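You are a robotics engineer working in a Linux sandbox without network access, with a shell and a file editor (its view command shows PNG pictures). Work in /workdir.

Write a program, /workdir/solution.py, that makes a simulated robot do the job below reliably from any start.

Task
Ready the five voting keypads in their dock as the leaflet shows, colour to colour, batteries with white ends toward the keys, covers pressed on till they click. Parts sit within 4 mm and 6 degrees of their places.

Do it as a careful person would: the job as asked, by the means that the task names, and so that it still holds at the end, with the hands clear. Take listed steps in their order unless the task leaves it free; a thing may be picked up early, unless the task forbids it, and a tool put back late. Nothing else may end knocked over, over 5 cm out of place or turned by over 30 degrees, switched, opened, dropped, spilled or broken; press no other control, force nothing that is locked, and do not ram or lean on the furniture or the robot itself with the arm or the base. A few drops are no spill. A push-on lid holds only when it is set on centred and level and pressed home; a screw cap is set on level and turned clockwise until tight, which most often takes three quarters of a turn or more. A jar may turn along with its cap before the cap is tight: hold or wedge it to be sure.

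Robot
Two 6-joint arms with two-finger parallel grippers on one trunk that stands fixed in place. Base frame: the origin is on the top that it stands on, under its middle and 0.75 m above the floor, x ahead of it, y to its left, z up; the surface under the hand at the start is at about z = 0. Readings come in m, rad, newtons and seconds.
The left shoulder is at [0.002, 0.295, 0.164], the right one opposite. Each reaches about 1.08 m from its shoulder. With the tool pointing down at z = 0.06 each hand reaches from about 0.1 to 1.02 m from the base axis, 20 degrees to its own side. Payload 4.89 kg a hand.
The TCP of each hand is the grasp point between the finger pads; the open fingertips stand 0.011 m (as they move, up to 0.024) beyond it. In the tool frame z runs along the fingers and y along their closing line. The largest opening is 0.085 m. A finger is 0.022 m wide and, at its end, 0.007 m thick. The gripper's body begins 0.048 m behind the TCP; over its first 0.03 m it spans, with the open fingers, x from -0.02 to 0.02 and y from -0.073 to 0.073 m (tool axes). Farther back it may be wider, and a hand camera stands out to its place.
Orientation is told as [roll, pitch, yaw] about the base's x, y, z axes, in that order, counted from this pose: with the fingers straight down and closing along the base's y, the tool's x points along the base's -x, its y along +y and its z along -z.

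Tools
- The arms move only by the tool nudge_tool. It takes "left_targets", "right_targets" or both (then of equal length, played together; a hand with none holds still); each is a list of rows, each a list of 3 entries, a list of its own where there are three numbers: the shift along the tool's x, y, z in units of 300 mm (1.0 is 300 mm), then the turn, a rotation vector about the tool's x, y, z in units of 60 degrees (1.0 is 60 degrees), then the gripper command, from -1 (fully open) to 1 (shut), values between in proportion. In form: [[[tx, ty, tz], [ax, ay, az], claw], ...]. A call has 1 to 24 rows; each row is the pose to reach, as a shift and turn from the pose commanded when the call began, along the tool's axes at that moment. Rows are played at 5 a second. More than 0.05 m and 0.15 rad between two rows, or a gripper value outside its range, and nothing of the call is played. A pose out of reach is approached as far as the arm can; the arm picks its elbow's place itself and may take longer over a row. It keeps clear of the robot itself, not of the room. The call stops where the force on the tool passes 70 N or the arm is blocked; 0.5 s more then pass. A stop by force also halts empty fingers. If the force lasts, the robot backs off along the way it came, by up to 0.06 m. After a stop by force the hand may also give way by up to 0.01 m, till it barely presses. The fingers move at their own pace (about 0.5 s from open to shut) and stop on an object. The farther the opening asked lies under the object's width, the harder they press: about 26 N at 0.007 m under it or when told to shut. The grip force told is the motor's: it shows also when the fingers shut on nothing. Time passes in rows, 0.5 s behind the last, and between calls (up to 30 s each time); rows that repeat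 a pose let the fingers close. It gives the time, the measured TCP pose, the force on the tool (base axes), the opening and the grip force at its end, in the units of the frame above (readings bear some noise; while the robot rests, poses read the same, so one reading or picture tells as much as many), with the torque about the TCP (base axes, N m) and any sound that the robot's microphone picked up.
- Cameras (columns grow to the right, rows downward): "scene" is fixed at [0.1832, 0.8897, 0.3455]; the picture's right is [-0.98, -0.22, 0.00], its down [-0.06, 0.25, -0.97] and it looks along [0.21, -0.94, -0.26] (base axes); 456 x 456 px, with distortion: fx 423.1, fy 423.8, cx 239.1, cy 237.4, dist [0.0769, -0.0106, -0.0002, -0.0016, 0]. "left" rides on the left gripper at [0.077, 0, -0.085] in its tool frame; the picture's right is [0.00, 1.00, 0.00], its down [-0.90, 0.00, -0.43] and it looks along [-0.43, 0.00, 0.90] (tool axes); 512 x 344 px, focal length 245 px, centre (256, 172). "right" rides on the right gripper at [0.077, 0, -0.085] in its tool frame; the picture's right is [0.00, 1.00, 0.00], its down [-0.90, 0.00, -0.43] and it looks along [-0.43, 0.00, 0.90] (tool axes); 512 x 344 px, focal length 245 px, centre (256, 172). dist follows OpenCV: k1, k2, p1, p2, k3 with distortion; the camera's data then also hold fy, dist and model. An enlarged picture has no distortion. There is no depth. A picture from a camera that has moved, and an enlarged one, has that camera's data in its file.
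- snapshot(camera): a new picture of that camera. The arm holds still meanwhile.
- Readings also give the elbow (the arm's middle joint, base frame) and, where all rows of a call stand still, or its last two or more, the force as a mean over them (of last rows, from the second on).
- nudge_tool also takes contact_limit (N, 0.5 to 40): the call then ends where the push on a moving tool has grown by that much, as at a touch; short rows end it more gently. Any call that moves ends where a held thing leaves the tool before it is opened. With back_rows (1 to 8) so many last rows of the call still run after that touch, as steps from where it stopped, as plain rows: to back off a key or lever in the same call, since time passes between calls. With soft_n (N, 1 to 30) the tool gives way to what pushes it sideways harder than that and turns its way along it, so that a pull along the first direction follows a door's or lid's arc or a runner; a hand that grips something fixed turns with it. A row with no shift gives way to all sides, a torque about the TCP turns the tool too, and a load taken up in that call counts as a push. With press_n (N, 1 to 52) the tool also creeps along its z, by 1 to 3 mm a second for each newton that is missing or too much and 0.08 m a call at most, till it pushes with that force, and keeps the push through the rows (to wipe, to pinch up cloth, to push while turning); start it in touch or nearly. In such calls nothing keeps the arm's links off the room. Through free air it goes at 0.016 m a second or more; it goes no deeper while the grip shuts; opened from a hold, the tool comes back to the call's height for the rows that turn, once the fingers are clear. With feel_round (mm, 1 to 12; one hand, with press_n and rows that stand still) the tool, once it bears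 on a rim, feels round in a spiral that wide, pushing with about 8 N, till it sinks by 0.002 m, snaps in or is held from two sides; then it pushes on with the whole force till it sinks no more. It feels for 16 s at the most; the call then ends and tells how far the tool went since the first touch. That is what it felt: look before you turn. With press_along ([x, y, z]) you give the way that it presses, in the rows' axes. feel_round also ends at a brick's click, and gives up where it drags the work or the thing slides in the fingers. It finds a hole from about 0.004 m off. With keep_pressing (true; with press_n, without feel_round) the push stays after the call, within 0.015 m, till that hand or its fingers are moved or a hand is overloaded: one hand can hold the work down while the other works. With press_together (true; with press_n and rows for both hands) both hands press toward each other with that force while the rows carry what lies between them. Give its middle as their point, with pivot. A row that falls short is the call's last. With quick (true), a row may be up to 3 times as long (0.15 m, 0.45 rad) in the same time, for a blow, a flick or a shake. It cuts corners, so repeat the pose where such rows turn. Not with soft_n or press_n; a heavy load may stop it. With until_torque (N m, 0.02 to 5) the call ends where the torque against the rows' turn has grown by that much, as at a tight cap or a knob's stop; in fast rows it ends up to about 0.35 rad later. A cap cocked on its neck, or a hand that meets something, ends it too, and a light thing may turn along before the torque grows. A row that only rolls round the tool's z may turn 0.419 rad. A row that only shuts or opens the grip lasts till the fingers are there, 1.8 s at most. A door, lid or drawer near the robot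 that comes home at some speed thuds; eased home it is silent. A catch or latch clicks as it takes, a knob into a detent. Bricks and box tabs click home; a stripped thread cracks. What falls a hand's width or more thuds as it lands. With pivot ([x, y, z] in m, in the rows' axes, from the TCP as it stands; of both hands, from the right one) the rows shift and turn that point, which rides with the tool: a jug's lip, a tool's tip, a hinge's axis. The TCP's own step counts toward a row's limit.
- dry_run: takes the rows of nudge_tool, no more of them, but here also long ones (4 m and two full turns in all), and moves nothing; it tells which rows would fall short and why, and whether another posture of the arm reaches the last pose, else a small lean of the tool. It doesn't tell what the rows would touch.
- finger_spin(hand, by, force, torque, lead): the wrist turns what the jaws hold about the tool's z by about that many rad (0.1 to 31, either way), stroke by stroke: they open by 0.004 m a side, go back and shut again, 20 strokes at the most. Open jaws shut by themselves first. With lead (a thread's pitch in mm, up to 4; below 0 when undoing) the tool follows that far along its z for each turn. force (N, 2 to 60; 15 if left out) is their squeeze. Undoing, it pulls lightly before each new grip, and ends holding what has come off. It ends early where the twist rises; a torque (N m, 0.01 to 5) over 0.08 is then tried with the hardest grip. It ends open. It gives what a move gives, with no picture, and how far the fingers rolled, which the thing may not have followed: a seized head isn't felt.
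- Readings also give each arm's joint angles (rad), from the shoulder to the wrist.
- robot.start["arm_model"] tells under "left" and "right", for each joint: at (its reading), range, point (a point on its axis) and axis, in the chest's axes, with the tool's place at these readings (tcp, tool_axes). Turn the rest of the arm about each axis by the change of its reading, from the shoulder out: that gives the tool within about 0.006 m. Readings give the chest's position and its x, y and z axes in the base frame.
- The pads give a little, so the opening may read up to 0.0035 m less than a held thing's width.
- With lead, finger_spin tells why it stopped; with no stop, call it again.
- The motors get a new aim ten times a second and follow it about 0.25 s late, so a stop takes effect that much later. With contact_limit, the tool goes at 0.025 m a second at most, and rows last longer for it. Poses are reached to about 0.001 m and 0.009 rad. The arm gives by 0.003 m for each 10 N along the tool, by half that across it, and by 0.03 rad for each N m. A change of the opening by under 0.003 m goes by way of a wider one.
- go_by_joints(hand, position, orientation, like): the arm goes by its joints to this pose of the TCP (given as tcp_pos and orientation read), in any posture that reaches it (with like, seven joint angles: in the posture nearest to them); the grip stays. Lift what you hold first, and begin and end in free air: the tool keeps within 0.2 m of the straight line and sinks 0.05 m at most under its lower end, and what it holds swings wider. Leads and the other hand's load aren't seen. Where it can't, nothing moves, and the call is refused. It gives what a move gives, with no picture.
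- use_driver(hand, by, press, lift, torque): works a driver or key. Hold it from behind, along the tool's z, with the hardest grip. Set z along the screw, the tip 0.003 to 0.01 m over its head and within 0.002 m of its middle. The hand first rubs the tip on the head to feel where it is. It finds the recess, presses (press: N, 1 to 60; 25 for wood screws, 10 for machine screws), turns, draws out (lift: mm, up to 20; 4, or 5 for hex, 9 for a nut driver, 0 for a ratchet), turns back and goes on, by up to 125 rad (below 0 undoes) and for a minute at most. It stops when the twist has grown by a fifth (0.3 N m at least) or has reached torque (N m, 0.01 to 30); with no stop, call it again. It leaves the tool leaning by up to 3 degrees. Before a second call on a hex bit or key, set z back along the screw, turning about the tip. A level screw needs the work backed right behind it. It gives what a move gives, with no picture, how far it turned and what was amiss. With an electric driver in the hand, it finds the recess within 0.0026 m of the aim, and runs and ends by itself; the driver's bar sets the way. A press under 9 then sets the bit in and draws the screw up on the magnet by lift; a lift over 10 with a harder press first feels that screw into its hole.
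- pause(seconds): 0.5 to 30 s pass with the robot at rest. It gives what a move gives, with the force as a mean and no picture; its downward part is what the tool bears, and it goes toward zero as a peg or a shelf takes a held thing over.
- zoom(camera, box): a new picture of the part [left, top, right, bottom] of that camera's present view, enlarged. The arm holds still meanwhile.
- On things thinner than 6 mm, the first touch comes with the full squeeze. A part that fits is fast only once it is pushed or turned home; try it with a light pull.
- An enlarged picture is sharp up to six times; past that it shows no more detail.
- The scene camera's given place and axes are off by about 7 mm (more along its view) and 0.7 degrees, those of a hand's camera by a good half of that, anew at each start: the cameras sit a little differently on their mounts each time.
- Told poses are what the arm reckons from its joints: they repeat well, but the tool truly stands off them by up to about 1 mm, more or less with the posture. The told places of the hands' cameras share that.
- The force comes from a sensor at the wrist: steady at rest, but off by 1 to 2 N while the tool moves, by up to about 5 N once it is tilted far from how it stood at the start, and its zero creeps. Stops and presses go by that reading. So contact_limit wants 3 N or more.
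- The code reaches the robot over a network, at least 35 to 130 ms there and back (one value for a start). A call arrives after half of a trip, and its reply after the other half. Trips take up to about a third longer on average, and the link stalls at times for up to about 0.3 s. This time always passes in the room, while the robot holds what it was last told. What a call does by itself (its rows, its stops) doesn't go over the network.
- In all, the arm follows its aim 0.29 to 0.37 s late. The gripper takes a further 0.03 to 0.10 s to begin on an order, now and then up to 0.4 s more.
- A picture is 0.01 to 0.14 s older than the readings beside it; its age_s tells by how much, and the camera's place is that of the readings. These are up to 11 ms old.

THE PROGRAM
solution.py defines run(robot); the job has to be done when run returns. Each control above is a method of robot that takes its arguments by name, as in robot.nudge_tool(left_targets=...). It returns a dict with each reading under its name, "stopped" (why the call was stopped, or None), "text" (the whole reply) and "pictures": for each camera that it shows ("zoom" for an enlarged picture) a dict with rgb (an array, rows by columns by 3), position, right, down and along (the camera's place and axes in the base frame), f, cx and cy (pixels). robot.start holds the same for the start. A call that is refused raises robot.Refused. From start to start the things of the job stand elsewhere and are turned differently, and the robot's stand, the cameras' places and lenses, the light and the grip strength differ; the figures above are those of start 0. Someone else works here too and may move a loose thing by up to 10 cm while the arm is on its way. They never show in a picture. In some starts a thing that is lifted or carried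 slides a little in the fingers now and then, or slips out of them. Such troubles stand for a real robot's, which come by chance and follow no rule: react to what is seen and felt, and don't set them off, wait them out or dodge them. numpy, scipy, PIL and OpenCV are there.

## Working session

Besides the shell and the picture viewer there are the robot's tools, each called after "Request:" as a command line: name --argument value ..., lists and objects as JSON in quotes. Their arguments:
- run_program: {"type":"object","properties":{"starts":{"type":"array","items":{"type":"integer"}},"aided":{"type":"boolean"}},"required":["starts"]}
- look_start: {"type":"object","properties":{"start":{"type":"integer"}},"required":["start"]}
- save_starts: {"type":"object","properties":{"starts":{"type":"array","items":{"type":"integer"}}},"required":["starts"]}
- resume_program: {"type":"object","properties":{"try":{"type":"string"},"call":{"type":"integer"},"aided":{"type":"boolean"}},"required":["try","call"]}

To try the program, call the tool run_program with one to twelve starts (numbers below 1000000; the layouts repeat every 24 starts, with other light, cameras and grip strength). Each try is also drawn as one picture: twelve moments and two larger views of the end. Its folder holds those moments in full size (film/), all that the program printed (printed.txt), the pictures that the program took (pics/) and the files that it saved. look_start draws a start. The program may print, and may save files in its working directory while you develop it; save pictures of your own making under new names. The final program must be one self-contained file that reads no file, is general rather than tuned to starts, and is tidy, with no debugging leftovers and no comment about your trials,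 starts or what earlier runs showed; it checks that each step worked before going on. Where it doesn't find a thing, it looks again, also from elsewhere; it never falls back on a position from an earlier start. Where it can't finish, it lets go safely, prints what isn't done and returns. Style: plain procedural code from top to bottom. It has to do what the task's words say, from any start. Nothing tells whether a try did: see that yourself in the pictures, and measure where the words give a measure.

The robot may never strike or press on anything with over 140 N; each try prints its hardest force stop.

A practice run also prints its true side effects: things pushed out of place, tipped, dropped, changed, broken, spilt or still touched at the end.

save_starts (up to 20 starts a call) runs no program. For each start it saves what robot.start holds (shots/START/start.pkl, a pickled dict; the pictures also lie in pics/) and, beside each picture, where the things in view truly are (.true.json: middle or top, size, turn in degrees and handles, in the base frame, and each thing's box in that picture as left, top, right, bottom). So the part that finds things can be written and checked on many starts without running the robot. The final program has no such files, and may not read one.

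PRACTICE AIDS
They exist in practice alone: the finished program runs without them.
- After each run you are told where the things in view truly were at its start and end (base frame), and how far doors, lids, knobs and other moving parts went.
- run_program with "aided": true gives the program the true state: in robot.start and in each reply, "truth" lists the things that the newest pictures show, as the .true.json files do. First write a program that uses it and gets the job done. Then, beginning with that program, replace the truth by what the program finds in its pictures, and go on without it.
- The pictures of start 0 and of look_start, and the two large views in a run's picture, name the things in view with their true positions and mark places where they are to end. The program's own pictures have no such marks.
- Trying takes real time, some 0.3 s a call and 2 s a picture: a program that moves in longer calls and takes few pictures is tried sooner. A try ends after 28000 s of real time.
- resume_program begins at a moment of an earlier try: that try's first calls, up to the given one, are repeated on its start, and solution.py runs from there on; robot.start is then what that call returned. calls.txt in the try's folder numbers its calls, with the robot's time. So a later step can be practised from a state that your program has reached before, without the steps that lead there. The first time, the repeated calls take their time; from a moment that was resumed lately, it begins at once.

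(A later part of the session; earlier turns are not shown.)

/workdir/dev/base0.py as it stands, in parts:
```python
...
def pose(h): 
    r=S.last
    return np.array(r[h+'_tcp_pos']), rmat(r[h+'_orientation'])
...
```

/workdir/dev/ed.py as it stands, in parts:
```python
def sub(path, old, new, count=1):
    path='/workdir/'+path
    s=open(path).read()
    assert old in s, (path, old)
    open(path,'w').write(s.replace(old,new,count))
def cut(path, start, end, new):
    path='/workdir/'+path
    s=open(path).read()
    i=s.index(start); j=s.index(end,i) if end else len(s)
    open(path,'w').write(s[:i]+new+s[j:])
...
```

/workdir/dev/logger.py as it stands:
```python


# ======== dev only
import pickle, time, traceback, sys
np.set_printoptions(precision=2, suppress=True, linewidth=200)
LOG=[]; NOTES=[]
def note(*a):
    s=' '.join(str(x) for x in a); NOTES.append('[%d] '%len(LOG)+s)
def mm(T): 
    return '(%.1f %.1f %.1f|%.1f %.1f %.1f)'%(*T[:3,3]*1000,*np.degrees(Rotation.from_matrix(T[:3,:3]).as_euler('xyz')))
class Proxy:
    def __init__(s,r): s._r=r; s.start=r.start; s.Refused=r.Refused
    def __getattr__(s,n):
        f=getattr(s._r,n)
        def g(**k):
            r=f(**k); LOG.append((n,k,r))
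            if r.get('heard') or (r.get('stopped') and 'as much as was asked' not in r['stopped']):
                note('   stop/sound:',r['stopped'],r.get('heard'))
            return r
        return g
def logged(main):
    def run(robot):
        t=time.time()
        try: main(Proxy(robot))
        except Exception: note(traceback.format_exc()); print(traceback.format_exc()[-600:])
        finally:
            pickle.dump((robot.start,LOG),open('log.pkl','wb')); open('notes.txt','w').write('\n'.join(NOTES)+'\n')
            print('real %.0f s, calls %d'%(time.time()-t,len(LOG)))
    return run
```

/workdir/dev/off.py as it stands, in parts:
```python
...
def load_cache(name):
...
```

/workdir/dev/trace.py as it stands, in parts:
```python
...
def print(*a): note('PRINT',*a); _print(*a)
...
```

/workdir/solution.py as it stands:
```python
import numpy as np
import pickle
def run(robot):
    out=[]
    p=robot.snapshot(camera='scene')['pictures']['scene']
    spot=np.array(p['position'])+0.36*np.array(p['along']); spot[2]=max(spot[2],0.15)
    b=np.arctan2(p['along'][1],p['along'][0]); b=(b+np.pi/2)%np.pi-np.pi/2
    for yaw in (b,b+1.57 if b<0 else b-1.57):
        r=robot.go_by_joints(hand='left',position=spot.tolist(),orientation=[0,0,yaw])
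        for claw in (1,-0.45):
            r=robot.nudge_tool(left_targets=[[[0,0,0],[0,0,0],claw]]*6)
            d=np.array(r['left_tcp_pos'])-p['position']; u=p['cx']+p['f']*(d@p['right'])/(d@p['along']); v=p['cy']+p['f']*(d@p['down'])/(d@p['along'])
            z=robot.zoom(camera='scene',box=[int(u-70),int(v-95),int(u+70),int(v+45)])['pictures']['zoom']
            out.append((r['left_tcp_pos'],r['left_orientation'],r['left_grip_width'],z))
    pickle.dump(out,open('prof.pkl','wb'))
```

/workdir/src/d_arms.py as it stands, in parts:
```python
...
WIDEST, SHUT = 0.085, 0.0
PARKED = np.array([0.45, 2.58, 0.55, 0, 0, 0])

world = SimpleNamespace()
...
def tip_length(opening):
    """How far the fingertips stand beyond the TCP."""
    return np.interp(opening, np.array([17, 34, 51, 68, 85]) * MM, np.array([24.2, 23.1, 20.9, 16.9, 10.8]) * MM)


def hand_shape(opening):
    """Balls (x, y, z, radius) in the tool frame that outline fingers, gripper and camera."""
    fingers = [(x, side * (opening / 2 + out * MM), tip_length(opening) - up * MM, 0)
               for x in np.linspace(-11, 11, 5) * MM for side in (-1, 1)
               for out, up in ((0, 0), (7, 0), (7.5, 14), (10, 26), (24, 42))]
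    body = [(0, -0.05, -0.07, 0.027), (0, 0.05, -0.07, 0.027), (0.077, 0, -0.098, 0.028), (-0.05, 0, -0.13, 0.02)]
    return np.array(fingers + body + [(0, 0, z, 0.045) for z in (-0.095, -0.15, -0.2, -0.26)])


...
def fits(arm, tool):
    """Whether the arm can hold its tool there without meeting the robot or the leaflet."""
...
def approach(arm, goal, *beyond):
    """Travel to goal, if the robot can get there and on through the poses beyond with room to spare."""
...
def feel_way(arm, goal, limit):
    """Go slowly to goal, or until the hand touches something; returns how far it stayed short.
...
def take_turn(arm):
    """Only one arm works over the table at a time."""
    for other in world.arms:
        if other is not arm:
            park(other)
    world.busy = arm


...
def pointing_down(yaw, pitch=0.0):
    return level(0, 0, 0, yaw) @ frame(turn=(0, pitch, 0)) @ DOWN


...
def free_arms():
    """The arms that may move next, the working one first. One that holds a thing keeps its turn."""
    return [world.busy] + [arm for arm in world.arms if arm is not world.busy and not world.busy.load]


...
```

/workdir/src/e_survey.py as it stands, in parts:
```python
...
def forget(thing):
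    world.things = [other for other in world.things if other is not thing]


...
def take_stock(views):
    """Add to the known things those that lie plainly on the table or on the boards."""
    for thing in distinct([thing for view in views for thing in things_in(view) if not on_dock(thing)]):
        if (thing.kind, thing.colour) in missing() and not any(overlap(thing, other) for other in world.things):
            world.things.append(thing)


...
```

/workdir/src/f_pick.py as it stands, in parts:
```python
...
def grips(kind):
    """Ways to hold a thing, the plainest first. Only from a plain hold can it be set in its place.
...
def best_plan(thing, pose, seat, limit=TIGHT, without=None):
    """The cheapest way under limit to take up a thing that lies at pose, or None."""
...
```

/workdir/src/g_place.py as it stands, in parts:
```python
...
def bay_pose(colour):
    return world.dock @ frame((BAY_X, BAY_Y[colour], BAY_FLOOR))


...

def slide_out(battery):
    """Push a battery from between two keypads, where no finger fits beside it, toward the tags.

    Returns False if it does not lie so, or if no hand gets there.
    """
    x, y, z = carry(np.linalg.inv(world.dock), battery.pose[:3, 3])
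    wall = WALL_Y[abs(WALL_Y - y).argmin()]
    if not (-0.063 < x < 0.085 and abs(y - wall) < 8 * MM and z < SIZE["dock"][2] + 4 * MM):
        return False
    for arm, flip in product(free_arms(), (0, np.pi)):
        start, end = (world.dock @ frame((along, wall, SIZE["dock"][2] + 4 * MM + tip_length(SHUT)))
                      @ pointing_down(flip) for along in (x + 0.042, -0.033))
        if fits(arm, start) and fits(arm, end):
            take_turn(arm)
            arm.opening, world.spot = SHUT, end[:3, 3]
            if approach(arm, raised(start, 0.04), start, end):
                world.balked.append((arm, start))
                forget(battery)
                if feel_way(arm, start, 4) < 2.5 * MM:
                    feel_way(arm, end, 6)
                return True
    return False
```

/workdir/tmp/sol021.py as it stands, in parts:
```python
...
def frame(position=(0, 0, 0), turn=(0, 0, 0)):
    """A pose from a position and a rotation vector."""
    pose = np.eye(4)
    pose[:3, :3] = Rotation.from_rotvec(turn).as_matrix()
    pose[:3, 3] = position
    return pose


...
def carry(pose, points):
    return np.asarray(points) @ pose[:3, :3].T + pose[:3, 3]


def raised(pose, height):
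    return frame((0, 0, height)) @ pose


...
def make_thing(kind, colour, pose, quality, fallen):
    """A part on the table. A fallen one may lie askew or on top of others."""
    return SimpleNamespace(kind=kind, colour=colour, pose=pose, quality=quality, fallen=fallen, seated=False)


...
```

```bash
cd /workdir && cat src/e_survey.py
```

```text
# ---------------------------------------------------------------- getting to know the table

TABLE_CHART = SimpleNamespace(middle=np.array([0.4, 0]), cell=2 * MM, count=800)


def robot_prisms():
    """The table top, the arms' feet with their shoulders, and the mast that leans back between them."""
    prisms = [TABLE, prism(np.eye(4), 0, 0, 0.12, 0.05), prism(frame((-0.12, 0, 0)), 0.1, 0, 1, 0.03)]
    for arm in world.arms:
        prisms += [prism(level(*arm.foot, 0, 0), 0, 0, 0.03, 0.078), prism(level(*arm.foot, 0, 0), 0, 0, 0.23, 0.062)]
    return prisms


def tall_points(first, second):
    """Corners that show in two views and stand well above the table."""
    grey = [np.uint8(view.value * 250 / view.value.max()) for view in (first, second)]
    here = cv2.goodFeaturesToTrack(grey[0], 700, 0.01, 4, mask=1 - first.hidden)[:, 0]
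    guess = np.float32(project(second, on_plane(first, here, 0.1)))
    there, tracked, _ = cv2.calcOpticalFlowPyrLK(*grey, here, guess, winSize=(17, 17), maxLevel=2,
                                                 flags=cv2.OPTFLOW_USE_INITIAL_FLOW)
    lenses = [np.array([[view.f, 0, view.centre[0]], [0, view.f, view.centre[1]], [0, 0, 1]])
              @ np.linalg.inv(view.pose)[:3] for view in (first, second)]
    points = cv2.triangulatePoints(*lenses, here.T.astype(float), there.T.astype(float)).T
    points = points[:, :3] / points[:, 3:]
    sound = (tracked[:, 0] == 1) & (np.linalg.norm(project(second, points) - there, axis=1) < 1)
    return points[sound & (points[:, 2] > 0.04) & (points[:, 2] < 0.4) & (abs(points[:, :2]) < 1.2).all(axis=1)]


def leaflet_prisms(points):
    """Steps that enclose the sloping sheet on which most of the points lie."""
    best = points[:0]
    for a, b, c in np.random.default_rng(0).choice(points, (300, 3)) if len(points) else ():
        normal = np.cross(b - a, c - a)
        near = abs((points - a) @ normal) < 0.007 * np.linalg.norm(normal)
        if near.sum() > len(best) and abs(normal[2]) < 0.85 * np.linalg.norm(normal):
            best = points[near]
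    if len(best) < 30:
        return []
    normal = np.linalg.svd(best - best.mean(axis=0))[2][2]
    normal *= np.sign(normal[2])
    face = level(*best.mean(axis=0)[:2], 0, np.arctan2(-normal[1], -normal[0]))
    run_back = normal[2] / np.hypot(*normal[:2])
    across = np.sort(carry(np.linalg.inv(face), best)[:, 1])[[1, -2]] + (-0.015, 0.015)
    top = np.sort(best[:, 2])[-2] + 0.025
    back = (top - best[:, 2].mean()) * run_back + 0.05
    prisms = []
    for low in np.arange(0, top, 0.025):
        front = (low - best[:, 2].mean()) * run_back
        prisms.append(prism(face @ frame(((front + back) / 2, across.mean(), 0)),
                            (back - front) / 2, np.ptp(across) / 2, low + 0.025))
    return prisms


def find_leaflet(arm):
    for y, yaw in ((0.08, 0), (-0.1, 0), (0.15, 0.4), (-0.1, -0.4)):
        views = []
        for side in (0.03, -0.03):
            travel(arm, frame((0.4, y + side, 0.4)) @ pointing_down(yaw, -0.5))
            views.append(look(arm))
        prisms = leaflet_prisms(tall_points(*views))
        if prisms:
            return prisms
    return []


def wood_chart(views):
    """The table from above: 1 where it has the warm colour of the boards, -1 where it is bare."""
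    warmth, seen = np.sum([from_above(view, view.rgb @ (1, 1, -2) / (view.rgb.sum(axis=2) + 1), TABLE_CHART, BOARD_Z)
                           for view in views], axis=0)
    warmth /= np.maximum(seen, 1)
    warmth -= np.median(warmth[(seen > 0) & (abs(warmth - 0.04) < 0.12)])
    return np.float32(np.interp(warmth, (-0.1, -0.06, 0.03, 0.1, 0.22, 0.28), (-0.2, -1, -1, 1, 1, 0)) * (seen > 0))


def board_prisms(views):
    """The two wooden boards, as the rectangles of their sizes that cover most wood."""
    wood, prisms = wood_chart(views), []
    for size, pegs in BOARDS:
        _, mean, pose, outline = best_rectangle(wood, TABLE_CHART, size)
        if mean > 0.1:
            prisms += [prism(pose, size[0] / 2 - inset, size[1] / 2 - inset, top)
                       for inset, top in ((0, BOARD_Z), (0.012, BOARD_Z + pegs))]
            cv2.fillConvexPoly(wood, outline, -1)
    return prisms


def bin_prisms(views):
    """The yellow bin that stands beside the boards, if the views show it."""
    points = []
    for view in views:
        mask = colour_mask(view, "yellow", HUES["yellow"][2][1]).astype(np.uint8)
        for contour in cv2.findContours(mask, cv2.RETR_EXTERNAL, cv2.CHAIN_APPROX_SIMPLE)[0]:
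            footprint = np.float32(on_plane(view, contour[:, 0], 0)[:, :2])
            if cv2.contourArea(footprint) > 0.011 and min(cv2.minAreaRect(footprint)[1]) > 0.09:
                points += list(footprint)
    if not points:
        return []
    middle, (length, width), degrees = cv2.minAreaRect(np.array(points))
    return [prism(level(*middle, 0, np.radians(degrees)), length / 2, width / 2, BIN_HEIGHT, 0.015)]


def fit_camera(arm, views, dock):
    """Fit the camera's place on the hand and the dock's pose together; returns the pose and its agreement.

    The edges are first sought where each view on its own puts the dock, since the views do not agree yet.
    """
    eye, step = arm.eye, np.zeros(12)
    slack = np.array([4 * MM] * 3 + [0.008] * 3 + [0.02, 0.02, 1 * MM, 0.002, 0.002, 0.1])

    def apply(trial):
        arm.eye = shifted(eye, (trial * slack)[:6])
        for view in views:
            view.pose = view.anchor @ arm.eye
        return shifted(dock, (trial * slack)[6:])

    guesses = [dock if (own := dock_in([view])) is None else own for view in views]
    for reach in np.array([12, 9, 5, 2.5, 1.5, 0.8]) * MM:
        edges = dock_edges() + (bay_edges() if reach < 2 * MM else [])
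        matches = [match_edges(view, guess, edges, reach) for view, guess in zip(views, guesses)]
        scales = [max(0.25 * reach / pixel_size(view, dock[:3, 3]), 0.5) for view in views]
        step = least_squares(lambda trial: np.r_[robust_gaps(views, apply(trial), matches, scales), trial],
                             step, method="lm").x
        guesses = [apply(step)] * len(views)
    return guesses[0], np.median([agreement(view, guesses[0], match) for view, match in zip(views, matches)])


def colour_gains(views):
    """The gains that give the walls between the dock's bays their true grey."""
    walls = carry(world.dock, [(x, y, SIZE["dock"][2]) for x in np.linspace(-0.06, 0.07, 14) for y in WALL_Y])
    greys = []
    for view in views:
        pixels = project(view, walls)
        greys += list(sample(view.raw, pixels)[0][in_sight(view, pixels)])
    grey = np.median(greys, axis=0)
    return DOCK_GREY * grey.mean() / grey


def calibrate(arm):
    """Learn the camera's place on the hand and its colour cast from views of the dock, near, far and all round."""
    take_turn(arm)
    for _ in range(3):
        spot, views = carry(world.dock, (TAG_X / 2, 0, SIZE["dock"][2])), []
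        plan = ((0, 0.34, 0), (0, 0.19, 0), (1.6, 0.27, 0.35), (3.1, 0.32, 0), (3.1, 0.2, -0.3), (-1.6, 0.25, -0.35))
        tools = [overlook(arm, spot, distance, pointing_down(yaw_of(world.dock) + yaw + extra, pitch))
                 for yaw, distance, pitch in plan for extra in (0, 0.4, -0.4)]
        choices = [[tool for tool in tools[k:k + 3] if roomy(arm, tool)][:1] for k in range(0, len(tools), 3)]
        for tool in sorted(sum(choices, []), key=lambda tool: station_of(arm, tool)[5]):
            if approach(arm, tool):
                views.append(look(arm, carry(world.dock, box_corners(-0.1, 0.08, 0.2, 0.018, 0.018))))
        rough = dock_in(views)
        if rough is not None:
            eye = arm.eye
            world.dock, quality = fit_camera(arm, views, rough)
            if quality > 0.55:
                arm.mount, arm.gains = np.linalg.inv(views[-1].tool) @ views[-1].pose, colour_gains(views)
                return
            arm.eye = eye
        world.dock = find_dock(sweep(arm))
        take_turn(arm)
    raise Setback(f"the {arm.name} camera could not be set by the dock")


def sweep(arm, shift=0.0):
    """Enlarged views of the arm's half of the table."""
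    take_turn(arm)
    arm.opening, views = WIDEST, []
    width, height = arm.picture_size.tolist()
    for x, y, pitch in ((0.36, 0.2, 0.45), (0.45, 0.24, 0.27), (0.54, 0.27, 0.1)):
        travel(arm, frame((x - abs(shift) / 2, arm.side * (y + shift), 0.38)) @ pointing_down(shift, pitch))
        for left in (0, round(0.387 * width)):
            views.append(look(arm, box=[left, 0, left + round(0.613 * width), round(0.613 * height)]))
    return views


def move_dock(pose):
    for thing in world.things:
        if thing.seated:
            thing.pose = pose @ np.linalg.inv(world.dock) @ thing.pose
    world.dock = pose


def find_dock(views):
    """Find the dock in these views, or else in new ones from elsewhere."""
    tries = [(arm, shift) for shift in (0, -0.15, 0.12) for arm in free_arms()[::-1]]
    while (pose := dock_in(views)) is None:
        if not tries:
            raise Setback("the dock is nowhere to be seen")
        views = views + sweep(*tries.pop(0))
    return pose


def follow_dock(views):
    """Take the dock's place from these views if they show that it has moved."""
    rough = dock_in(views)
    if rough is not None:
        pose, _ = fit_pose(views, "dock", None, rough, (5 * MM, 5 * MM, 0.5 * MM, 0.002, 0.002, 0.05), 6 * MM)
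        if np.linalg.norm(offset(world.dock, pose) * (1, 1, 0, 0, 0, 0.15)) > 2 * MM:
            move_dock(pose)


def refit(view, thing):
    """The thing's pose, fitted anew near its known place, or None if it is not there."""
    if thing.fallen:
        slack = (2 * MM, 2 * MM, 0.4 * MM, 1e-4 if thing.kind == "battery" else 0.01, 0.01, 0.03)
        pose, quality = fit_pose([view], thing.kind, thing.colour, thing.pose, slack, 2.5 * MM)
    else:
        found = fit_lying(view, thing.kind, thing.colour, thing.pose)
        pose, quality = found.pose, found.quality
    if quality < 0.55 * (thing.quality if thing.fallen else 1):
        return None
    return pose if thing.kind != "battery" or white_end_shows(view, pose) > -0.15 * thing.fallen else None


def forget(thing):
    world.things = [other for other in world.things if other is not thing]


def review(views):
    """Follow the dock, and forget the loose things whose places show in full, but without them."""
    follow_dock(views)
    for thing in [thing for thing in world.things if not thing.seated]:
        frame_of_it = around(thing.kind, thing.pose, 4 * MM)
        showing = [view for view in views if in_sight(view, project(view, frame_of_it)).all()]
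        if showing and all(refit(view, thing) is None for view in showing):
            forget(thing)


def take_stock(views):
    """Add to the known things those that lie plainly on the table or on the boards."""
    for thing in distinct([thing for view in views for thing in things_in(view) if not on_dock(thing)]):
        if (thing.kind, thing.colour) in missing() and not any(overlap(thing, other) for other in world.things):
            world.things.append(thing)


def missing():
    """Kind and colour of each part whose place is not known."""
    known = world.things + [arm.load.thing for arm in world.arms if arm.load]
    return list((Counter((seat.kind, seat.shade) for seat in world.seats)
                 - Counter((thing.kind, thing.colour) for thing in known)).elements())


# ---------------------------------------------------------------- finding what lies askew

# The slants (roll, pitch) from which the fit of a part is begun.
SLANTS = {"keypad": ((0, 0), (0, 0.15), (0, -0.15), (0.3, 0), (-0.3, 0)),
          "cover": ((0, 0), (0, 0.3), (0, -0.3), (0.35, 0), (-0.35, 0)),
          "battery": ((0, 0), (0, 0.3), (0, -0.3), (0, 0.6), (0, -0.6))}


def colour_scores(view, kind, colour):
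    """1 where a view has a part's colour and -1 where not; little where a known thing accounts for it."""
    mask = colour_mask(view, colour, HUES[colour][2][1]).astype(np.uint8)
    if kind == "keypad":
        cv2.drawContours(mask, cv2.findContours(mask, cv2.RETR_EXTERNAL, cv2.CHAIN_APPROX_NONE)[0], -1, 1, cv2.FILLED)
    known = np.zeros_like(mask)
    for thing in world.things:
        if (thing.kind, thing.colour) == (kind, colour):
            hide(view, carry(thing.pose, corners(kind)), known)
    for x, y, yaw, half_x, half_y, _, top in world.leaflet:
        hide(view, carry(level(x, y, 0, yaw), box_corners(-half_x, half_x, half_y, top - 0.025, top)), known)
    return np.float32(np.where(mask, 1 - 0.7 * known, -1))


def sprawl(view, colour):
    """Where on the table's chart a colour spreads wider than any part, as it does on the floor, mat or bin."""
    laid, shown = from_above(view, colour_mask(view, colour, HUES[colour][2][2], 2), TABLE_CHART, 0.02)
    core = cv2.erode(np.uint8(cv2.blur(laid + ~shown, (7, 7)) > 0.4), np.ones((55, 55), np.uint8))
    return cv2.dilate(core, np.ones((59, 59), np.uint8)) > 0


def likely_spots(views, kind, colour):
    """Places where the views show a patch that may be a missing part, the likeliest first."""
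    found, size = [], np.array(PATCH[kind][0]) * 0.85
    for view in views:
        scores, _ = from_above(view, colour_scores(view, kind, colour), TABLE_CHART, 0.02)
        scores[sprawl(view, colour)] = 0
        for _ in range(3):
            merit, mean, pose, outline = best_rectangle(scores, TABLE_CHART, size, 4 * MM)
            if mean < 0.3:
                break
            found.append((merit, raised(pose, 0.02)[:3, 3]))
            cv2.circle(scores, outline.mean(axis=0).astype(int).tolist(), 25, -1, cv2.FILLED)
    spots = []
    for _, spot in sorted(found, key=lambda each: -each[0]):
        if all(np.linalg.norm(spot - other) > 0.04 for other in spots):
            spots.append(spot)
    return spots


def fit_fallen(views, kind, colour, spot):
    """Find a part in any pose near a spot from two close views; returns it, or None."""
    (length, width), middle = PATCH[kind]
    chart = SimpleNamespace(middle=spot[:2], cell=MM, count=int((length + 0.1) / MM))
    scores = [colour_scores(view, kind, colour) for view in views]
    starts = []
    for z in np.arange(0, 0.046, 0.004) + SIZE[kind][2] / 2:
        laid = np.min([from_above(view, image, chart, z)[0] for view, image in zip(views, scores)], axis=0)
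        merit, _, pose, _ = best_rectangle(laid, chart, (length, width), 3 * MM)
        starts.append((merit, raised(pose, z)))
    slack = (5 * MM, 5 * MM, 5 * MM, 1e-4 if kind == "battery" else 0.2, 0.2, 0.15)
    best = None
    for (_, start), flip, slant in product(sorted(starts, key=lambda each: -each[0])[:3],
                                           (0,) if kind == "cover" else (0, np.pi), SLANTS[kind]):
        guess = start @ level(0, 0, 0, flip) @ frame(turn=(*slant, 0)) @ frame((-middle, 0, -SIZE[kind][2] / 2))
        pose, _ = fit_pose(views, kind, colour, guess, slack, 6 * MM)
        pose, quality = fit_pose(views, kind, colour, pose, slack, 2 * MM)
        patch = (middle - 0.4 * length, middle + 0.4 * length, -0.3 * width, 0.3 * width, 0.8 * SIZE[kind][2])
        filled = min(patch_values(view, image, pose, *patch).mean() for view, image in zip(views, scores))
        thing = make_thing(kind, colour, pose, quality, fallen=True)
        if (filled > 0.2 and quality > (best.quality if best else 0.4)
                and not any(kind == other.kind and overlap(thing, other) for other in world.things)
                and (kind != "battery" or sum(white_end_shows(view, pose) for view in views) > 0)):
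            best = thing
    return best


def hunt(views):
    """Look closely wherever the views show the colour of a missing part."""
    for kind, colour in missing():
        for spot in likely_spots(views, kind, colour)[:4]:
            half = SIZE[kind][0] / 2 + 0.03
            first = look_at(spot, 0.21, half)
            second = first and look_at(spot, 0.21, half, unlike=first)
            thing = second and fit_fallen([first, second], kind, colour, spot)
            if thing:
                world.things.append(thing)
                break


def survey(shift):
    """Look over the whole table."""
    views = [view for arm in free_arms() for view in sweep(arm, shift)]
    review(views)
    hunt(views)


def learn_table():
    """Find the leaflet, the dock, the boards and the parts, and set both cameras."""
    left, right = world.arms
    world.fixtures = robot_prisms()
    take_turn(right)
    station = station_of(right, right.aim)
    travel(right, tool_at(right, (min(station[0], 0.45), station[1], 0.4, 0, 0, station[5])))
    world.leaflet = find_leaflet(right)
    world.fixtures += world.leaflet
    views = sweep(right)
    world.dock = find_dock(views)
    calibrate(right)
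    calibrate(left)
    views += sweep(left)
    for view in views:
        view.pose = view.anchor @ view.arm.eye
        develop(view, view.arm.gains)
    world.boards = board_prisms(views)
    world.fixtures += bin_prisms(views)
    take_stock(views)
    world.spot = world.dock[:3, 3]
    hunt(views)
```

```bash
cd /workdir && cat dev/groove.py dev/ed.py tmp/g3.py dev/off.py mk.sh; cat dev/sum.py
```

```text
# drops batteries on purpose over the dock (grooves and elsewhere)
CAP=1100
RNG=None; LEFT=[6]; DONE=set(); _set_in=set_in
def set_in(arm,seat):
    global RNG
    if RNG is None: RNG=np.random.default_rng(int(abs(world.dock[0,3])*1e6))
    if seat.kind=='battery' and LEFT[0]>0 and id(seat) not in DONE and (seat.side<0 or seat.colour in ('red',) ):
        DONE.add(id(seat)); LEFT[0]-=1; seat.tries-=1
        for _ in range(10):
            x=RNG.uniform(-0.055,0.07); y=RNG.choice(WALL_Y)+RNG.uniform(-4,4)*MM; yaw=RNG.choice([0,np.pi])+RNG.uniform(-.12,.12)
            goal=world.dock@level(x,y,0.037,yaw)@np.linalg.inv(arm.load.in_hand)
            if fits(arm,goal) and approach(arm,raised(goal,0.02),goal):
                straight(arm,goal); thing=let_go(arm); world.spot=goal[:3,3]
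                note('FORCED DROP in dock frame',np.array([x,y])*1000,yaw)
                raise Setback('the battery slipped out')
    return _set_in(arm,seat)
def sub(path, old, new, count=1):
    path='/workdir/'+path
    s=open(path).read()
    assert old in s, (path, old)
    open(path,'w').write(s.replace(old,new,count))
def cut(path, start, end, new):
    path='/workdir/'+path
    s=open(path).read()
    i=s.index(start); j=s.index(end,i) if end else len(s)
    open(path,'w').write(s[:i]+new+s[j:])
H,G,V,A,S,P,L,Z=['src/%s.py'%n for n in 'a_head b_geom c_vision d_arms e_survey f_pick g_place z_run'.split()]
exec(open('/workdir/dev/off.py').read())
vars(world).update(pickle.load(open('tmp/w144.pkl','rb')))
world.grips={k:grips(k) for k in HOLDS}; print({k:len(v) for k,v in world.grips.items()})
b=[t for t in world.things if t.fallen and t.kind=='battery'][0]
def rep(tag,pose):
    t=time.time(); p=best_plan(b,pose,None,np.inf)
    print(tag,'none' if p is None else 'cost %.1f room %.1f %s tipz %.1f'%(p.cost,p.room*1000,mm(p.grip.tool),1000*carry(p.grip.tool,(0,0,tip_length(p.grip.width)))[2]),'%.1fs'%(time.time()-t))
rep('real',b.pose)
for x in (-70,-55,-35,-15,5,35,60):
    for y,yaw in ((0,0),(4.5,0),(0,0.12),(0,0.2)):
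        rep('%4d %4.1f %.2f'%(x,y,yaw),world.dock@level(x*MM,(37+y)*MM,0.018,yaw))
import sys,pickle,json,time,glob
exec(''.join(open(f).read() for f in sorted(glob.glob('/workdir/src/[a-y]_*.py'))))
np.set_printoptions(precision=3,suppress=True,linewidth=200)
def told(p):
    T=np.eye(4); T[:3,:3]=Rotation.from_matrix(np.array([p['right'],p['down'],p['along']]).T).as_matrix(); T[:3,3]=p['position']; return T
def truth(s):
    th={}
    for c in ['scene','left','right']:
        for t in json.load(open(f'/workdir/shots/{s%24}/pics/000_{c}.true.json'))['things']: th[(t['name'],tuple(t['centre']))]=t
    return list(th.values())
def canvas(view,gain=1.5,sc=1):
    return cv2.resize(np.clip(view.rgb*gain,0,255).astype(np.uint8),None,fx=sc,fy=sc,interpolation=cv2.INTER_CUBIC)
def paint(im,view,kind,colour,pose,text='',col=(255,0,255)):
    sc=im.shape[1]/view.hue.shape[1]
    for sh,rows in edges_of(kind,colour,view,pose):
        px=project(view,carry(pose,rows[:,:3]))
        for q in (px[in_sight(view,px)]+.5)*sc-.5: cv2.circle(im,tuple(np.round(q*16).astype(int).tolist()),12,col,-1,cv2.LINE_AA,4)
    if text: cv2.putText(im,text,tuple((project(view,carry(pose,(.025,0,.01)))*sc).astype(int).tolist()),0,.4,(255,255,0),1)
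class End(Exception): pass
class Replay:
    class Refused(Exception): pass
    def __init__(s,d,upto=None):
        s.start,s.log=pickle.load(open(d+'/log.pkl','rb')); s.i=0; s.upto=upto or len(s.log)
    def __getattr__(s,n):
        def g(**k):
            if s.i>=s.upto: raise End()
            m,kk,r=s.log[s.i]; s.i+=1
            if m!=n: raise End('diverged at %d: %s vs %s'%(s.i-1,m,n))
            return r
        return g
def mm(T): 
    return '(%.1f %.1f %.1f|%.1f %.1f %.1f)'%(*T[:3,3]*1000,*np.degrees(Rotation.from_matrix(T[:3,:3]).as_euler('xyz')))
def pics(d):
    st,L=pickle.load(open(d+'/log.pkl','rb'))
    return [(i,list(r['pictures'].values())[0]) for i,(n,k,r) in enumerate(L) if n in('zoom','snapshot')]
def sheet(ims,cols,out='/workdir/tmp/a.png',sc=1):
    ims=list(ims)
    while len(ims)%cols: ims.append(ims[0]*0)
    im=np.vstack([np.hstack(ims[i:i+cols]) for i in range(0,len(ims),cols)])[...,::-1]
    cv2.imwrite(out,im if sc==1 else cv2.resize(im,None,fx=sc,fy=sc,interpolation=cv2.INTER_AREA if sc<1 else cv2.INTER_CUBIC))
def label(im,t):
    im=np.ascontiguousarray(im); cv2.putText(im,str(t),(4,16),0,.55,(0,255,255),2); return im

def load_cache(name):
    c=pickle.load(open('/workdir/cache/%s.pkl'%name,'rb')); views=[]
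    for f in c['views']:
        v=make_view(f['pic'],f['vpose'],1); v.hidden=np.unpackbits(f['hidden'])[:v.hue.size].reshape(v.hue.shape).copy(); v.tool=f['tool']; v.index=f['i']; views.append(v)
    world.boards,world.dock,world.leaflet,world.fixtures=c['boards'],c['dock'],c['leaflet'],c['fixtures']
    world.arms=[SimpleNamespace(**a) for a in c['arms']]; world.things=[]; world.balked=[]; world.busy=world.arms[0]
    world.seats=[SimpleNamespace(kind=k,colour=col,side=s,shade='teal' if k=='battery' else col,thing=None,tries=0,doubts=0,pressed=False) for k,s in (("keypad", 0), ("battery", 1), ("battery", -1), ("cover", 0)) for col in COLOURS]
    for half in (views[:len(views)//2],views[len(views)//2:]):
        g=colour_gains(half)
        for v in half: develop(v,g); v.gains=g
    return views

def load_fits(what,kind=None):
    for f in sorted(glob.glob('/workdir/fits/*.pkl')):
        for r in pickle.load(open(f,'rb')):
            t=r['thing'] if r['what']=='hover' else r['load'].thing
            if r['what']==what and kind in (None,t.kind):
                v=make_view(r['pic'],r['vpose'],1); v.hidden=np.unpackbits(r['hidden'])[:v.hue.size].reshape(v.hue.shape).copy(); v.tool=r['tool']
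                if what=='load': v.hidden[:]=0; hide_fingers(v,r['load'].width)
                world.boards,world.dock,world.things=r['boards'],r['dock'],r['things']; r['tag']='%s:%d'%(r['run'][9:],r['i'])
                yield r,v,t
#!/bin/sh
# mk.sh [dev files...] : builds solution.py
cd /workdir; cat src/[a-z]_*.py "$@" > solution.py; python3 -m py_compile solution.py && rm -rf __pycache__
# sum.py RUN_DIR... : only the unusual lines of the notes
import sys,re
for d in sys.argv[1:]:
    print('=====',d); dry=0; out=[]
    for l in open(d+'/notes.txt'):
        l=l.rstrip()
        if 'DRY' in l: dry+=1; continue
        m=re.search(r' q ([01]\.\d\d)/',l)
        odd=any(k in l for k in ('FORCED','SLID','Setback','Gave','SPOTS','FALLEN','SETTLE','SURVEY','FETCH','WIGGLE','NOT LOW','left the tool','Traceback','Error','Not done','ASIDE'))
        if m and float(m[1])<0.72 and 'picked False' not in l: odd=True
        if 'PICK' in l and float(re.search(r'room (-?[\d.]+)',l)[1])<3: odd=True
        if 'stop/sound' in l and 'None snap' not in l and 'as much' not in l: odd=True
        if not odd: continue
        l=re.sub(r' dock \(.*| t=\d+|PRINT |direct ','',l); l=re.sub(r'\s+',' ',l)
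        out.append((('(%d dry) '%dry) if dry else '')+l[:150]); dry=0
    print('\n'.join(out[:70]))
```

```bash
cd /workdir && ls cache | head -40; ls runs | tail -20; cp -r src src_v3; python3 - <<'E'
exec(open('dev/ed.py').read())
cut(L,'def slide_out(battery):',None,'''def slide_out(battery):
    """Push a battery from between two keypads, where it cannot be gripped, toward the tags.

    The hand straddles the nearer keypad, so that one finger runs along the gap.
    Returns False if the battery does not lie so, or if no hand gets there.
    """
    x, y, z = carry(np.linalg.inv(world.dock), battery.pose[:3, 3])
    if not (-0.063 < x < 0.085 and abs(WALL_Y - y).min() < 8 * MM and z < SIZE["dock"][2] + 4 * MM):
        return False
    middle, opening = min(BAY_Y.values(), key=lambda bay: abs(bay - y)), SIZE["keypad"][1] + 12 * MM
    for arm, flip in product(free_arms(), (0, np.pi)):
        start, end = (world.dock @ frame((along, middle, SIZE["dock"][2] + 4 * MM + tip_length(opening)))
                      @ pointing_down(flip) for along in (x + 0.042, -0.033))
        if fits(arm, start) and fits(arm, end):
            take_turn(arm)
            arm.opening, world.spot = opening, battery.pose[:3, 3]
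            if approach(arm, raised(start, 0.04), start, end):
                world.balked.append((arm, start))
                forget(battery)
                if feel_way(arm, start, 4) < 2.5 * MM:
                    feel_way(arm, end, 6)
                return True
    return False
''')
sub(A,'''    fingers = [(x, side * (opening / 2 + out * MM), tip_length(opening) - up * MM, 0)
               for x in np.linspace(-11, 11, 5) * MM for side in (-1, 1)
               for out, up in ((0, 0), (7, 0), (7.5, 14), (10, 26), (24, 42))]
''','''    fingers = [(x * half * MM, side * (opening / 2 + out * MM), tip_length(opening) - up * MM, 0)
               for x, side, (half, out, up) in product(np.linspace(-1, 1, 5), (-1, 1), FINGER)]
''')
sub(A,'''PARKED = ''','''# Edges of a finger: half their length, how far out from the pad and how far up from the tip they lie (mm).
FINGER = ((11, 0, 0), (11, 7, 0), (7.2, 11.2, 6.5), (7.2, 13, 12), (11, 7, 22), (13, 24, 42))
PARKED = ''')
E
sed -n 1,14p src/d_arms.py; cat dev/trace.py
```

```text
016_start73.pkl
016_start86.pkl
016_start95.pkl
017_start74.pkl
017_start81.pkl
017_start86.pkl
018_start100.pkl
018_start101.pkl
018_start102.pkl
018_start103.pkl
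018_start104.pkl
018_start107.pkl
018_start109.pkl
018_start113.pkl
018_start116.pkl
018_start117.pkl
018_start96.pkl
018_start99.pkl
020_start139
020_start142
021_start144
021_start145
021_start148
021_start149
021_start150
021_start153
021_start155
021_start157
021_start161
021_start164
021_start165
021_start167
022_start168
022_start172
022_start179
022_start189
023_start172
024_start172


# ---------------------------------------------------------------- arms

DOWN = np.diag([-1.0, 1.0, -1.0, 1.0])
SHOULDER_HEIGHT, SIDE_STEP, WRIST, HAND = 0.164, 0.134, 0.1, 0.242
WIDEST, SHUT = 0.085, 0.0
# Edges of a finger: half their length, how far out from the pad and how far up from the tip they lie (mm).
FINGER = ((11, 0, 0), (11, 7, 0), (7.2, 11.2, 6.5), (7.2, 13, 12), (11, 7, 22), (13, 24, 42))
PARKED = np.array([0.45, 2.58, 0.55, 0, 0, 0])

world = SimpleNamespace()


_print=print
def print(*a): note('PRINT',*a); _print(*a)
def wrap_(name,before=None,after=None):
    f=globals()[name]
    def g(*a,**k):
        c=before(*a,**k) if before else None
        r=f(*a,**k)
        if after: after(r,c,*a,**k)
        return r
    globals()[name]=g
QS=[0]
wrap_('fit_pose',after=lambda r,c,*a,**k:QS.append(r[1]))
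wrap_('look',after=lambda r,c,*a,**k:QS.__setitem__(slice(None),[0]))
def tipz(arm): return 'tipz %.1f'%(1000*(tool_pose(arm)[2,3]-tip_length(reading(arm,'grip_width'))))
def Q(): return 'q %.2f/%d'%(max(QS),len(QS)-1)
wrap_('pick',lambda p:(note('PICK',name_of(p.thing),'->',p.seat and (p.seat.colour,p.seat.side),p.arm.name,'cost %.1f room %.1f'%(p.cost,p.room*1000),'direct' if p.direct else 'FETCH','fallen' if p.thing.fallen else '',mm(p.thing.pose),'grip',mm(p.grip.tool),'t=%.0f'%world.reply['clock']),p.thing.pose)[1],
      lambda r,c,p:note('  picked',r,offset(c,p.thing.pose)*1000,Q(),'w %.1f'%(p.arm.load.width*1000) if r else ''))
wrap_('see_load',lambda arm:arm.load.in_hand,lambda r,c,arm:note('  inhand',offset(c,arm.load.in_hand)*1000,Q()))
wrap_('see_dock',lambda *a:world.dock,lambda r,c,*a:note('  dock',offset(c,world.dock)*1000,Q()))
wrap_('see_keypad',lambda a,col:bay_seat(col).thing.pose,lambda r,c,a,col:note('  keypad',offset(c,bay_seat(col).thing.pose)*1000,Q()))
wrap_('feel_way',after=lambda r,c,arm,goal,lim:note('   felt',offset(goal,tool_pose(arm))[:3]*1000,reading(arm,'contact_force'),tipz(arm),'touch' if world.reply['stopped'] else '',world.reply.get('heard','')))
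wrap_('press',lambda arm,*a,**k:tool_pose(arm),lambda r,c,arm,f,**k:note('   press',f,offset(c,tool_pose(arm))[:3]*1000,reading(arm,'contact_force'),tipz(arm),world.reply.get('heard','')))
wrap_('wiggle',lambda arm,*a,**k:tool_pose(arm),lambda r,c,arm,f,**k:note('   WIGGLE',f,offset(c,tool_pose(arm))[:3]*1000,reading(arm,'contact_force'),tipz(arm),world.reply.get('heard','')))
wrap_('lower_in',after=lambda r,c,*a:r or note('  NOT LOWERED'))
wrap_('set_aside',lambda *a:note('ASIDE'),lambda r,c,*a:note('  aside at',world.spot*1000))
wrap_('feasible',after=lambda r,c,*a:r or note('  DRY',LOG[-1][2]['text'][:150]))
wrap_('approach',after=lambda r,c,a,g,*b:r or note('  NO APPROACH',a.name,mm(g)))
wrap_('take_stock',after=lambda r,c,v:note('STOCK missing',missing(),'dock',mm(world.dock)))
wrap_('review',after=lambda r,c,v:note('REVIEW missing',missing(),'dock',mm(world.dock)))
wrap_('likely_spots',after=lambda r,c,v,k,col:note(' SPOTS',k,col,np.array(r)*1000))
wrap_('fit_fallen',after=lambda r,c,v,k,col,s:note(' FALLEN',k,col,r and (mm(r.pose),'%.2f'%r.quality),Q()))
wrap_('settle',lambda s,t:note('SETTLE',s.kind,s.colour,s.side))
wrap_('survey',lambda s:note('SURVEY',s))
wrap_('calibrate',lambda arm:arm.eye,lambda r,c,arm:note('CAL',arm.name,offset(c,arm.eye)*1000,mm(world.dock)))
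wrap_('find_leaflet',after=lambda r,c,arm:note('LEAFLET',np.round(r[0],3).tolist() if r else None,len(r)))
CAP=globals().get('CAP',1000)
class Capped(Exception): pass
def cap_(*a):
    if len(LOG)>CAP: raise Capped()
wrap_('advance',cap_); wrap_('recover',cap_)
run=logged(run)
wrap_('slide_out',after=lambda r,c,b:r and note('SLID',mm(np.linalg.inv(world.dock)@b.pose)))
```

```bash
cd /workdir && cat > tmp/h1.py <<'E'
exec(open('/workdir/dev/off.py').read())
import os
NEW=FINGER; OLD=((11,0,0),(11,7,0),(11,7.5,14),(11,10,26),(11,24,42))
world.grips={k:grips(k) for k in HOLDS}
for name in sorted(os.listdir('cache'))[int(sys.argv[1])::2]:
    views=load_cache(name[:-4]); take_stock(views)
    out=[]
    for t in world.things:
        seat=next(s for s in world.seats if (s.kind,s.shade)==(t.kind,t.colour))
        if t.kind!='keypad':
            for s in world.seats:
                if s.kind=='keypad': s.thing=make_thing('keypad',s.colour,bay_pose(s.colour),1,fallen=False)
        r=[]
        for FINGER in (OLD,NEW):
            p=best_plan(t,t.pose,seat,np.inf); r.append((np.inf,0) if p is None else (p.cost,p.room*1000))
        if abs(r[0][0]-r[1][0])>0.3: out.append('%s %.1f/%.1f->%.1f/%.1f'%(t.kind[:3],*r[0],*r[1]))
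    print(name,len(world.things),out,flush=True)
E
(OMP_NUM_THREADS=1 timeout 550 python3 tmp/h1.py 0 > tmp/h1a.txt 2>&1 &  OMP_NUM_THREADS=1 timeout 550 python3 tmp/h1.py 1 > tmp/h1b.txt 2>&1; wait); cat tmp/h1a.txt tmp/h1b.txt
```

```text
016_start73.pkl 20 ['key 0.0/7.0->0.6/3.9', 'key 0.0/7.0->0.6/3.9']
016_start95.pkl 20 []
017_start81.pkl 20 ['key 0.0/7.0->0.6/3.9', 'key 0.0/7.0->0.8/3.8', 'key 0.0/7.0->0.8/3.8']
018_start100.pkl 20 ['key 0.0/7.0->0.5/4.0', 'key 0.0/7.0->0.6/3.9', 'key 0.0/7.0->0.6/3.9']
018_start102.pkl 20 ['key 0.0/7.0->0.4/4.1', 'key 0.0/7.0->0.7/3.8', 'key 0.0/7.0->0.5/4.0', 'key 0.0/7.0->0.7/3.8']
018_start104.pkl 20 ['key 0.0/7.0->0.8/3.8', 'key 0.0/7.0->0.8/3.8']
018_start109.pkl 19 []
018_start116.pkl 20 []
018_start96.pkl 20 ['key 0.0/7.0->0.6/3.9', 'key 0.0/7.0->0.6/3.9', 'key 0.0/7.0->0.6/3.9', 'key 0.0/7.0->0.6/3.9', 'bat 2.3/3.0->5.5/2.2']
016_start86.pkl 19 ['key 0.0/7.0->0.8/3.8', 'key 0.0/7.0->0.6/3.9', 'key 0.0/7.0->0.8/3.8']
017_start74.pkl 20 []
017_start86.pkl 19 ['key 0.0/7.0->0.7/3.8', 'key 0.0/7.0->0.7/3.8', 'key 0.0/7.0->0.7/3.8']
018_start101.pkl 20 ['cov 0.5/4.4->0.8/4.4']
018_start103.pkl 20 ['key 0.0/7.0->0.7/3.9', 'key 0.0/7.0->0.6/3.9', 'key 0.0/7.0->0.7/3.9']
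018_start107.pkl 20 ['key 0.0/7.0->1.1/3.5', 'key 0.0/7.0->1.1/3.5']
018_start113.pkl 20 []
018_start117.pkl 20 ['key 0.0/7.0->0.4/4.1', 'key 0.0/7.0->0.4/4.1', 'key 0.0/7.0->0.7/3.8']
018_start99.pkl 20 ['key 0.0/7.0->0.8/3.7', 'key 0.0/7.0->0.8/3.7', 'cov 0.4/5.0->1.2/5.0', 'bat 0.3/5.6->1.5/7.0']
```

```bash
cd /workdir && sed -i 's/LEFT=\[6\]/LEFT=[4]/' dev/groove.py && ./mk.sh dev/logger.py dev/groove.py dev/trace.py
```

```text
(no output)
```

Request:
run_program --starts '[172,179,189,192]'

```text
start 172: the program ran to its end; ended at 939 s after 581 calls; force stops 0; side effects: none; picture: runs/025_start172/film.png
truly, at the start (base frame, m): keypad dock middle [0.34, 0.07, 0.009], turned -90.0 degrees; voting keypad middle [0.48, 0.365, 0.021], turned -90.0 degrees; voting keypad middle [0.164, 0.196, 0.013], turned 82.0 degrees; voting keypad middle [0.519, 0.21, 0.013], turned 23.0 degrees; voting keypad middle [0.336, 0.365, 0.021], turned -90.0 degrees; voting keypad middle [0.408, 0.365, 0.021], turned -90.0 degrees; battery middle [0.531, -0.448, 0.007], turned 34.0 degrees; battery middle [0.181, 0.091, 0.007], turned 180.0 degrees; battery middle [0.651, -0.3, 0.007], turned 55.0 degrees; battery middle [0.311, -0.299, 0.015], turned -81.0 degrees; battery cover middle [0.599, -0.215, 0.011], turned -67.0 degrees; battery middle [0.573, -0.305, 0.015], turned -39.0 degrees; battery middle [0.156, -0.037, 0.007], turned -14.0 degrees; battery cover middle [0.531, -0.084, 0.005], turned 28.0 degrees; battery middle [0.639, -0.381, 0.007], turned 50.0 degrees; battery middle [0.486, -0.017, 0.007], turned -8.0 degrees
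truly, at the end (base frame, m): keypad dock middle [0.34, 0.07, 0.009], turned -90.0 degrees; voting keypad middle [0.348, 0.218, 0.021], turned 0.0 degrees; voting keypad middle [0.347, 0.144, 0.021], turned 0.0 degrees; voting keypad middle [0.347, 0.07, 0.021], turned 0.0 degrees; voting keypad middle [0.347, -0.004, 0.021], turned 0.0 degrees; voting keypad middle [0.348, -0.078, 0.021], turned 0.0 degrees; battery cover middle [0.314, 0.218, 0.029], turned 0.0 degrees; battery cover middle [0.313, 0.144, 0.029], turned 180.0 degrees; battery middle [0.314, 0.208, 0.02], turned -1.0 degrees; battery cover middle [0.313, 0.069, 0.029], turned 0.0 degrees; battery middle [0.314, 0.227, 0.02], turned 0.0 degrees; battery cover middle [0.313, -0.005, 0.029], turned -180.0 degrees; battery middle [0.313, 0.134, 0.02], turned 0.0 degrees; keypad board middle [0.408, 0.365, 0.004], turned -90.0 degrees
Setback: the blue keypad is not where it was.
Setback: the battery slipped out.
Setback: the battery slipped out.
Setback: the battery slipped out.
Setback: the battery slipped out.
All five keypads are ready in their dock.
real 1450 s, calls 581

start 179: the program ran to its end; ended at 1011 s after 667 calls; force stops 0; side effects: none; picture: runs/025_start179/film.png
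truly, at the start (base frame, m): keypad dock middle [0.285, 0.022, 0.009], turned -90.0 degrees; voting keypad middle [0.496, 0.295, 0.021], turned 71.0 degrees; voting keypad middle [0.067, 0.133, 0.013], turned 122.0 degrees; voting keypad middle [0.473, 0.157, 0.013], turned -175.0 degrees; voting keypad middle [0.294, 0.318, 0.021], turned -89.0 degrees; voting keypad middle [0.366, 0.319, 0.021], turned -89.0 degrees; battery middle [0.158, 0.04, 0.007], turned -64.0 degrees; battery middle [0.116, -0.07, 0.007], turned 102.0 degrees; battery cover middle [0.28, -0.43, 0.012], turned -173.0 degrees; battery middle [0.431, -0.059, 0.007], turned 54.0 degrees; battery middle [0.548, -0.317, 0.012], turned 168.0 degrees; battery cover middle [0.602, -0.397, 0.005], turned 4.0 degrees; battery middle [0.398, -0.244, 0.015], turned 77.0 degrees; battery middle [0.117, -0.181, 0.007], turned 16.0 degrees; battery cover middle [0.528, -0.508, 0.005], turned 134.0 degrees; battery middle [0.207, -0.402, 0.015], turned -24.0 degrees
truly, at the end (base frame, m): keypad dock middle [0.285, 0.022, 0.009], turned -90.0 degrees; voting keypad middle [0.292, 0.17, 0.021], turned 0.0 degrees; voting keypad middle [0.291, 0.096, 0.021], turned 0.0 degrees; voting keypad middle [0.292, 0.022, 0.021], turned 0.0 degrees; voting keypad middle [0.292, -0.052, 0.021], turned 0.0 degrees; voting keypad middle [0.292, -0.126, 0.021], turned 0.0 degrees; battery middle [0.258, 0.18, 0.02], turned 0.0 degrees; battery cover middle [0.258, 0.17, 0.029], turned 180.0 degrees; battery middle [0.258, -0.043, 0.02], turned 0.0 degrees; battery cover middle [0.257, 0.096, 0.029], turned 0.0 degrees; battery middle [0.257, 0.087, 0.02], turned -1.0 degrees; battery cover middle [0.258, 0.022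, 0.029], turned 0.0 degrees; battery middle [0.258, 0.161, 0.02], turned 0.0 degrees; battery cover middle [0.258, -0.052, 0.029], turned 180.0 degrees; battery middle [0.258, 0.032, 0.02], turned -1.0 degrees; keypad board middle [0.366, 0.319, 0.004], turned -89.0 degrees
Setback: the battery slipped out.
Setback: the battery slipped out.
Setback: the battery slipped out.
Setback: the battery slipped out.
All five keypads are ready in their dock.
real 1500 s, calls 667

start 189: the program ran to its end; ended at 1053 s after 623 calls; force stops 0; side effects: none; picture: runs/025_start189/film.png
truly, at the start (base frame, m): keypad dock middle [0.306, 0.056, 0.009], turned -179.0 degrees; voting keypad middle [0.479, 0.264, 0.021], turned -93.0 degrees; voting keypad middle [0.22, 0.314, 0.021], turned -4.0 degrees; voting keypad middle [0.553, 0.205, 0.021], turned 79.0 degrees; voting keypad middle [0.335, 0.271, 0.021], turned -93.0 degrees; voting keypad middle [0.407, 0.267, 0.021], turned -93.0 degrees; battery middle [0.366, -0.142, 0.007], turned -164.0 degrees; battery middle [0.401, -0.178, 0.007], turned 177.0 degrees; battery cover middle [0.269, -0.362, 0.013], turned 101.0 degrees; battery middle [0.193, -0.147, 0.007], turned 147.0 degrees; battery middle [0.507, -0.078, 0.007], turned 37.0 degrees; battery cover middle [0.65, -0.276, 0.005], turned 69.0 degrees; battery middle [0.596, -0.417, 0.007], turned 97.0 degrees; battery middle [0.528, -0.178, 0.007], turned 154.0 degrees; battery cover middle [0.085, -0.271, 0.005], turned 42.0 degrees; battery middle [0.286, -0.274, 0.015], turned -151.0 degrees
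truly, at the end (base frame, m): keypad dock middle [0.306, 0.056, 0.009], turned -179.0 degrees; voting keypad middle [0.454, 0.05, 0.021], turned -89.0 degrees; voting keypad middle [0.38, 0.05, 0.021], turned -89.0 degrees; voting keypad middle [0.305, 0.048, 0.021], turned -89.0 degrees; voting keypad middle [0.231, 0.048, 0.021], turned -89.0 degrees; voting keypad middle [0.157, 0.048, 0.021], turned -89.0 degrees; battery middle [0.444, 0.084, 0.02], turned -90.0 degrees; battery cover middle [0.454, 0.084, 0.029], turned -89.0 degrees; battery cover middle [0.379, 0.084, 0.029], turned -90.0 degrees; battery middle [0.463, 0.084, 0.02], turned -89.0 degrees; battery cover middle [0.305, 0.082, 0.029], turned -90.0 degrees; battery cover middle [0.231, 0.082, 0.029], turned -89.0 degrees; battery cover middle [0.157, 0.082, 0.029], turned 91.0 degrees; keypad board middle [0.407, 0.267, 0.004], turned -93.0 degrees; keypad leaflet middle [0.734, -0.002, 0.133], turned -85.0 degrees
Setback: the battery slipped out.
Setback: the battery slipped out.
Setback: the battery slipped out.
Setback: the battery slipped out.
All five keypads are ready in their dock.
real 1542 s, calls 623

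start 192: the program ran to its end; ended at 1141 s after 636 calls; force stops 0; side effects: none; picture: runs/025_start192/film.png
truly, at the start (base frame, m): keypad dock middle [0.445, 0.02, 0.009], turned 96.0 degrees; voting keypad middle [0.465, 0.318, 0.021], turned -89.0 degrees; voting keypad middle [0.252, 0.14, 0.013], turned -51.0 degrees; voting keypad middle [0.537, 0.32, 0.021], turned -89.0 degrees; voting keypad middle [0.321, 0.314, 0.021], turned -89.0 degrees; voting keypad middle [0.393, 0.316, 0.021], turned -89.0 degrees; battery middle [0.274, -0.115, 0.007], turned -72.0 degrees; battery middle [0.259, -0.4, 0.015], turned 177.0 degrees; battery cover middle [0.264, -0.325, 0.013], turned -161.0 degrees; battery middle [0.434, -0.364, 0.015], turned -87.0 degrees; battery middle [0.326, -0.377, 0.015], turned 100.0 degrees; battery cover middle [0.604, -0.509, 0.005], turned -54.0 degrees; battery middle [0.54, -0.232, 0.015], turned -90.0 degrees; battery middle [0.141, -0.013, 0.007], turned 129.0 degrees; battery cover middle [0.646, -0.388, 0.005], turned 10.0 degrees; battery middle [0.502, -0.309, 0.015], turned 61.0 degrees
truly, at the end (base frame, m): keypad dock middle [0.446, 0.025, 0.009], turned 97.0 degrees; voting keypad middle [0.456, -0.123, 0.021], turned -173.0 degrees; voting keypad middle [0.447, -0.049, 0.021], turned -173.0 degrees; voting keypad middle [0.439, 0.025, 0.021], turned -173.0 degrees; voting keypad middle [0.43, 0.098, 0.021], turned -173.0 degrees; voting keypad middle [0.422, 0.171, 0.021], turned -174.0 degrees; battery middle [0.491, -0.129, 0.02], turned -172.0 degrees; battery middle [0.489, -0.11, 0.02], turned -174.0 degrees; battery cover middle [0.49, -0.119, 0.029], turned 6.0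 degrees; battery cover middle [0.481, -0.045, 0.029], turned 6.0 degrees; battery cover middle [0.473, 0.029, 0.029], turned -174.0 degrees; battery cover middle [0.464, 0.102, 0.029], turned -173.0 degrees; battery cover middle [0.456, 0.175, 0.029], turned -173.0 degrees; battery board middle [0.408, -0.31, 0.006], turned -90.0 degrees; keypad leaflet middle [0.742, 0.112, 0.133], turned -90.0 degrees
Setback: the blue keypad slipped out.
Setback: the battery slipped out.
Setback: the battery slipped out.
Setback: the battery slipped out.
Setback: the battery slipped out.
Setback: the battery slipped out.
Setback: the orange cover slipped out.
Setback: the orange cover slipped out.
Setback: the red cover slipped out.
All five keypads are ready in their dock.
real 1715 s, calls 636
```

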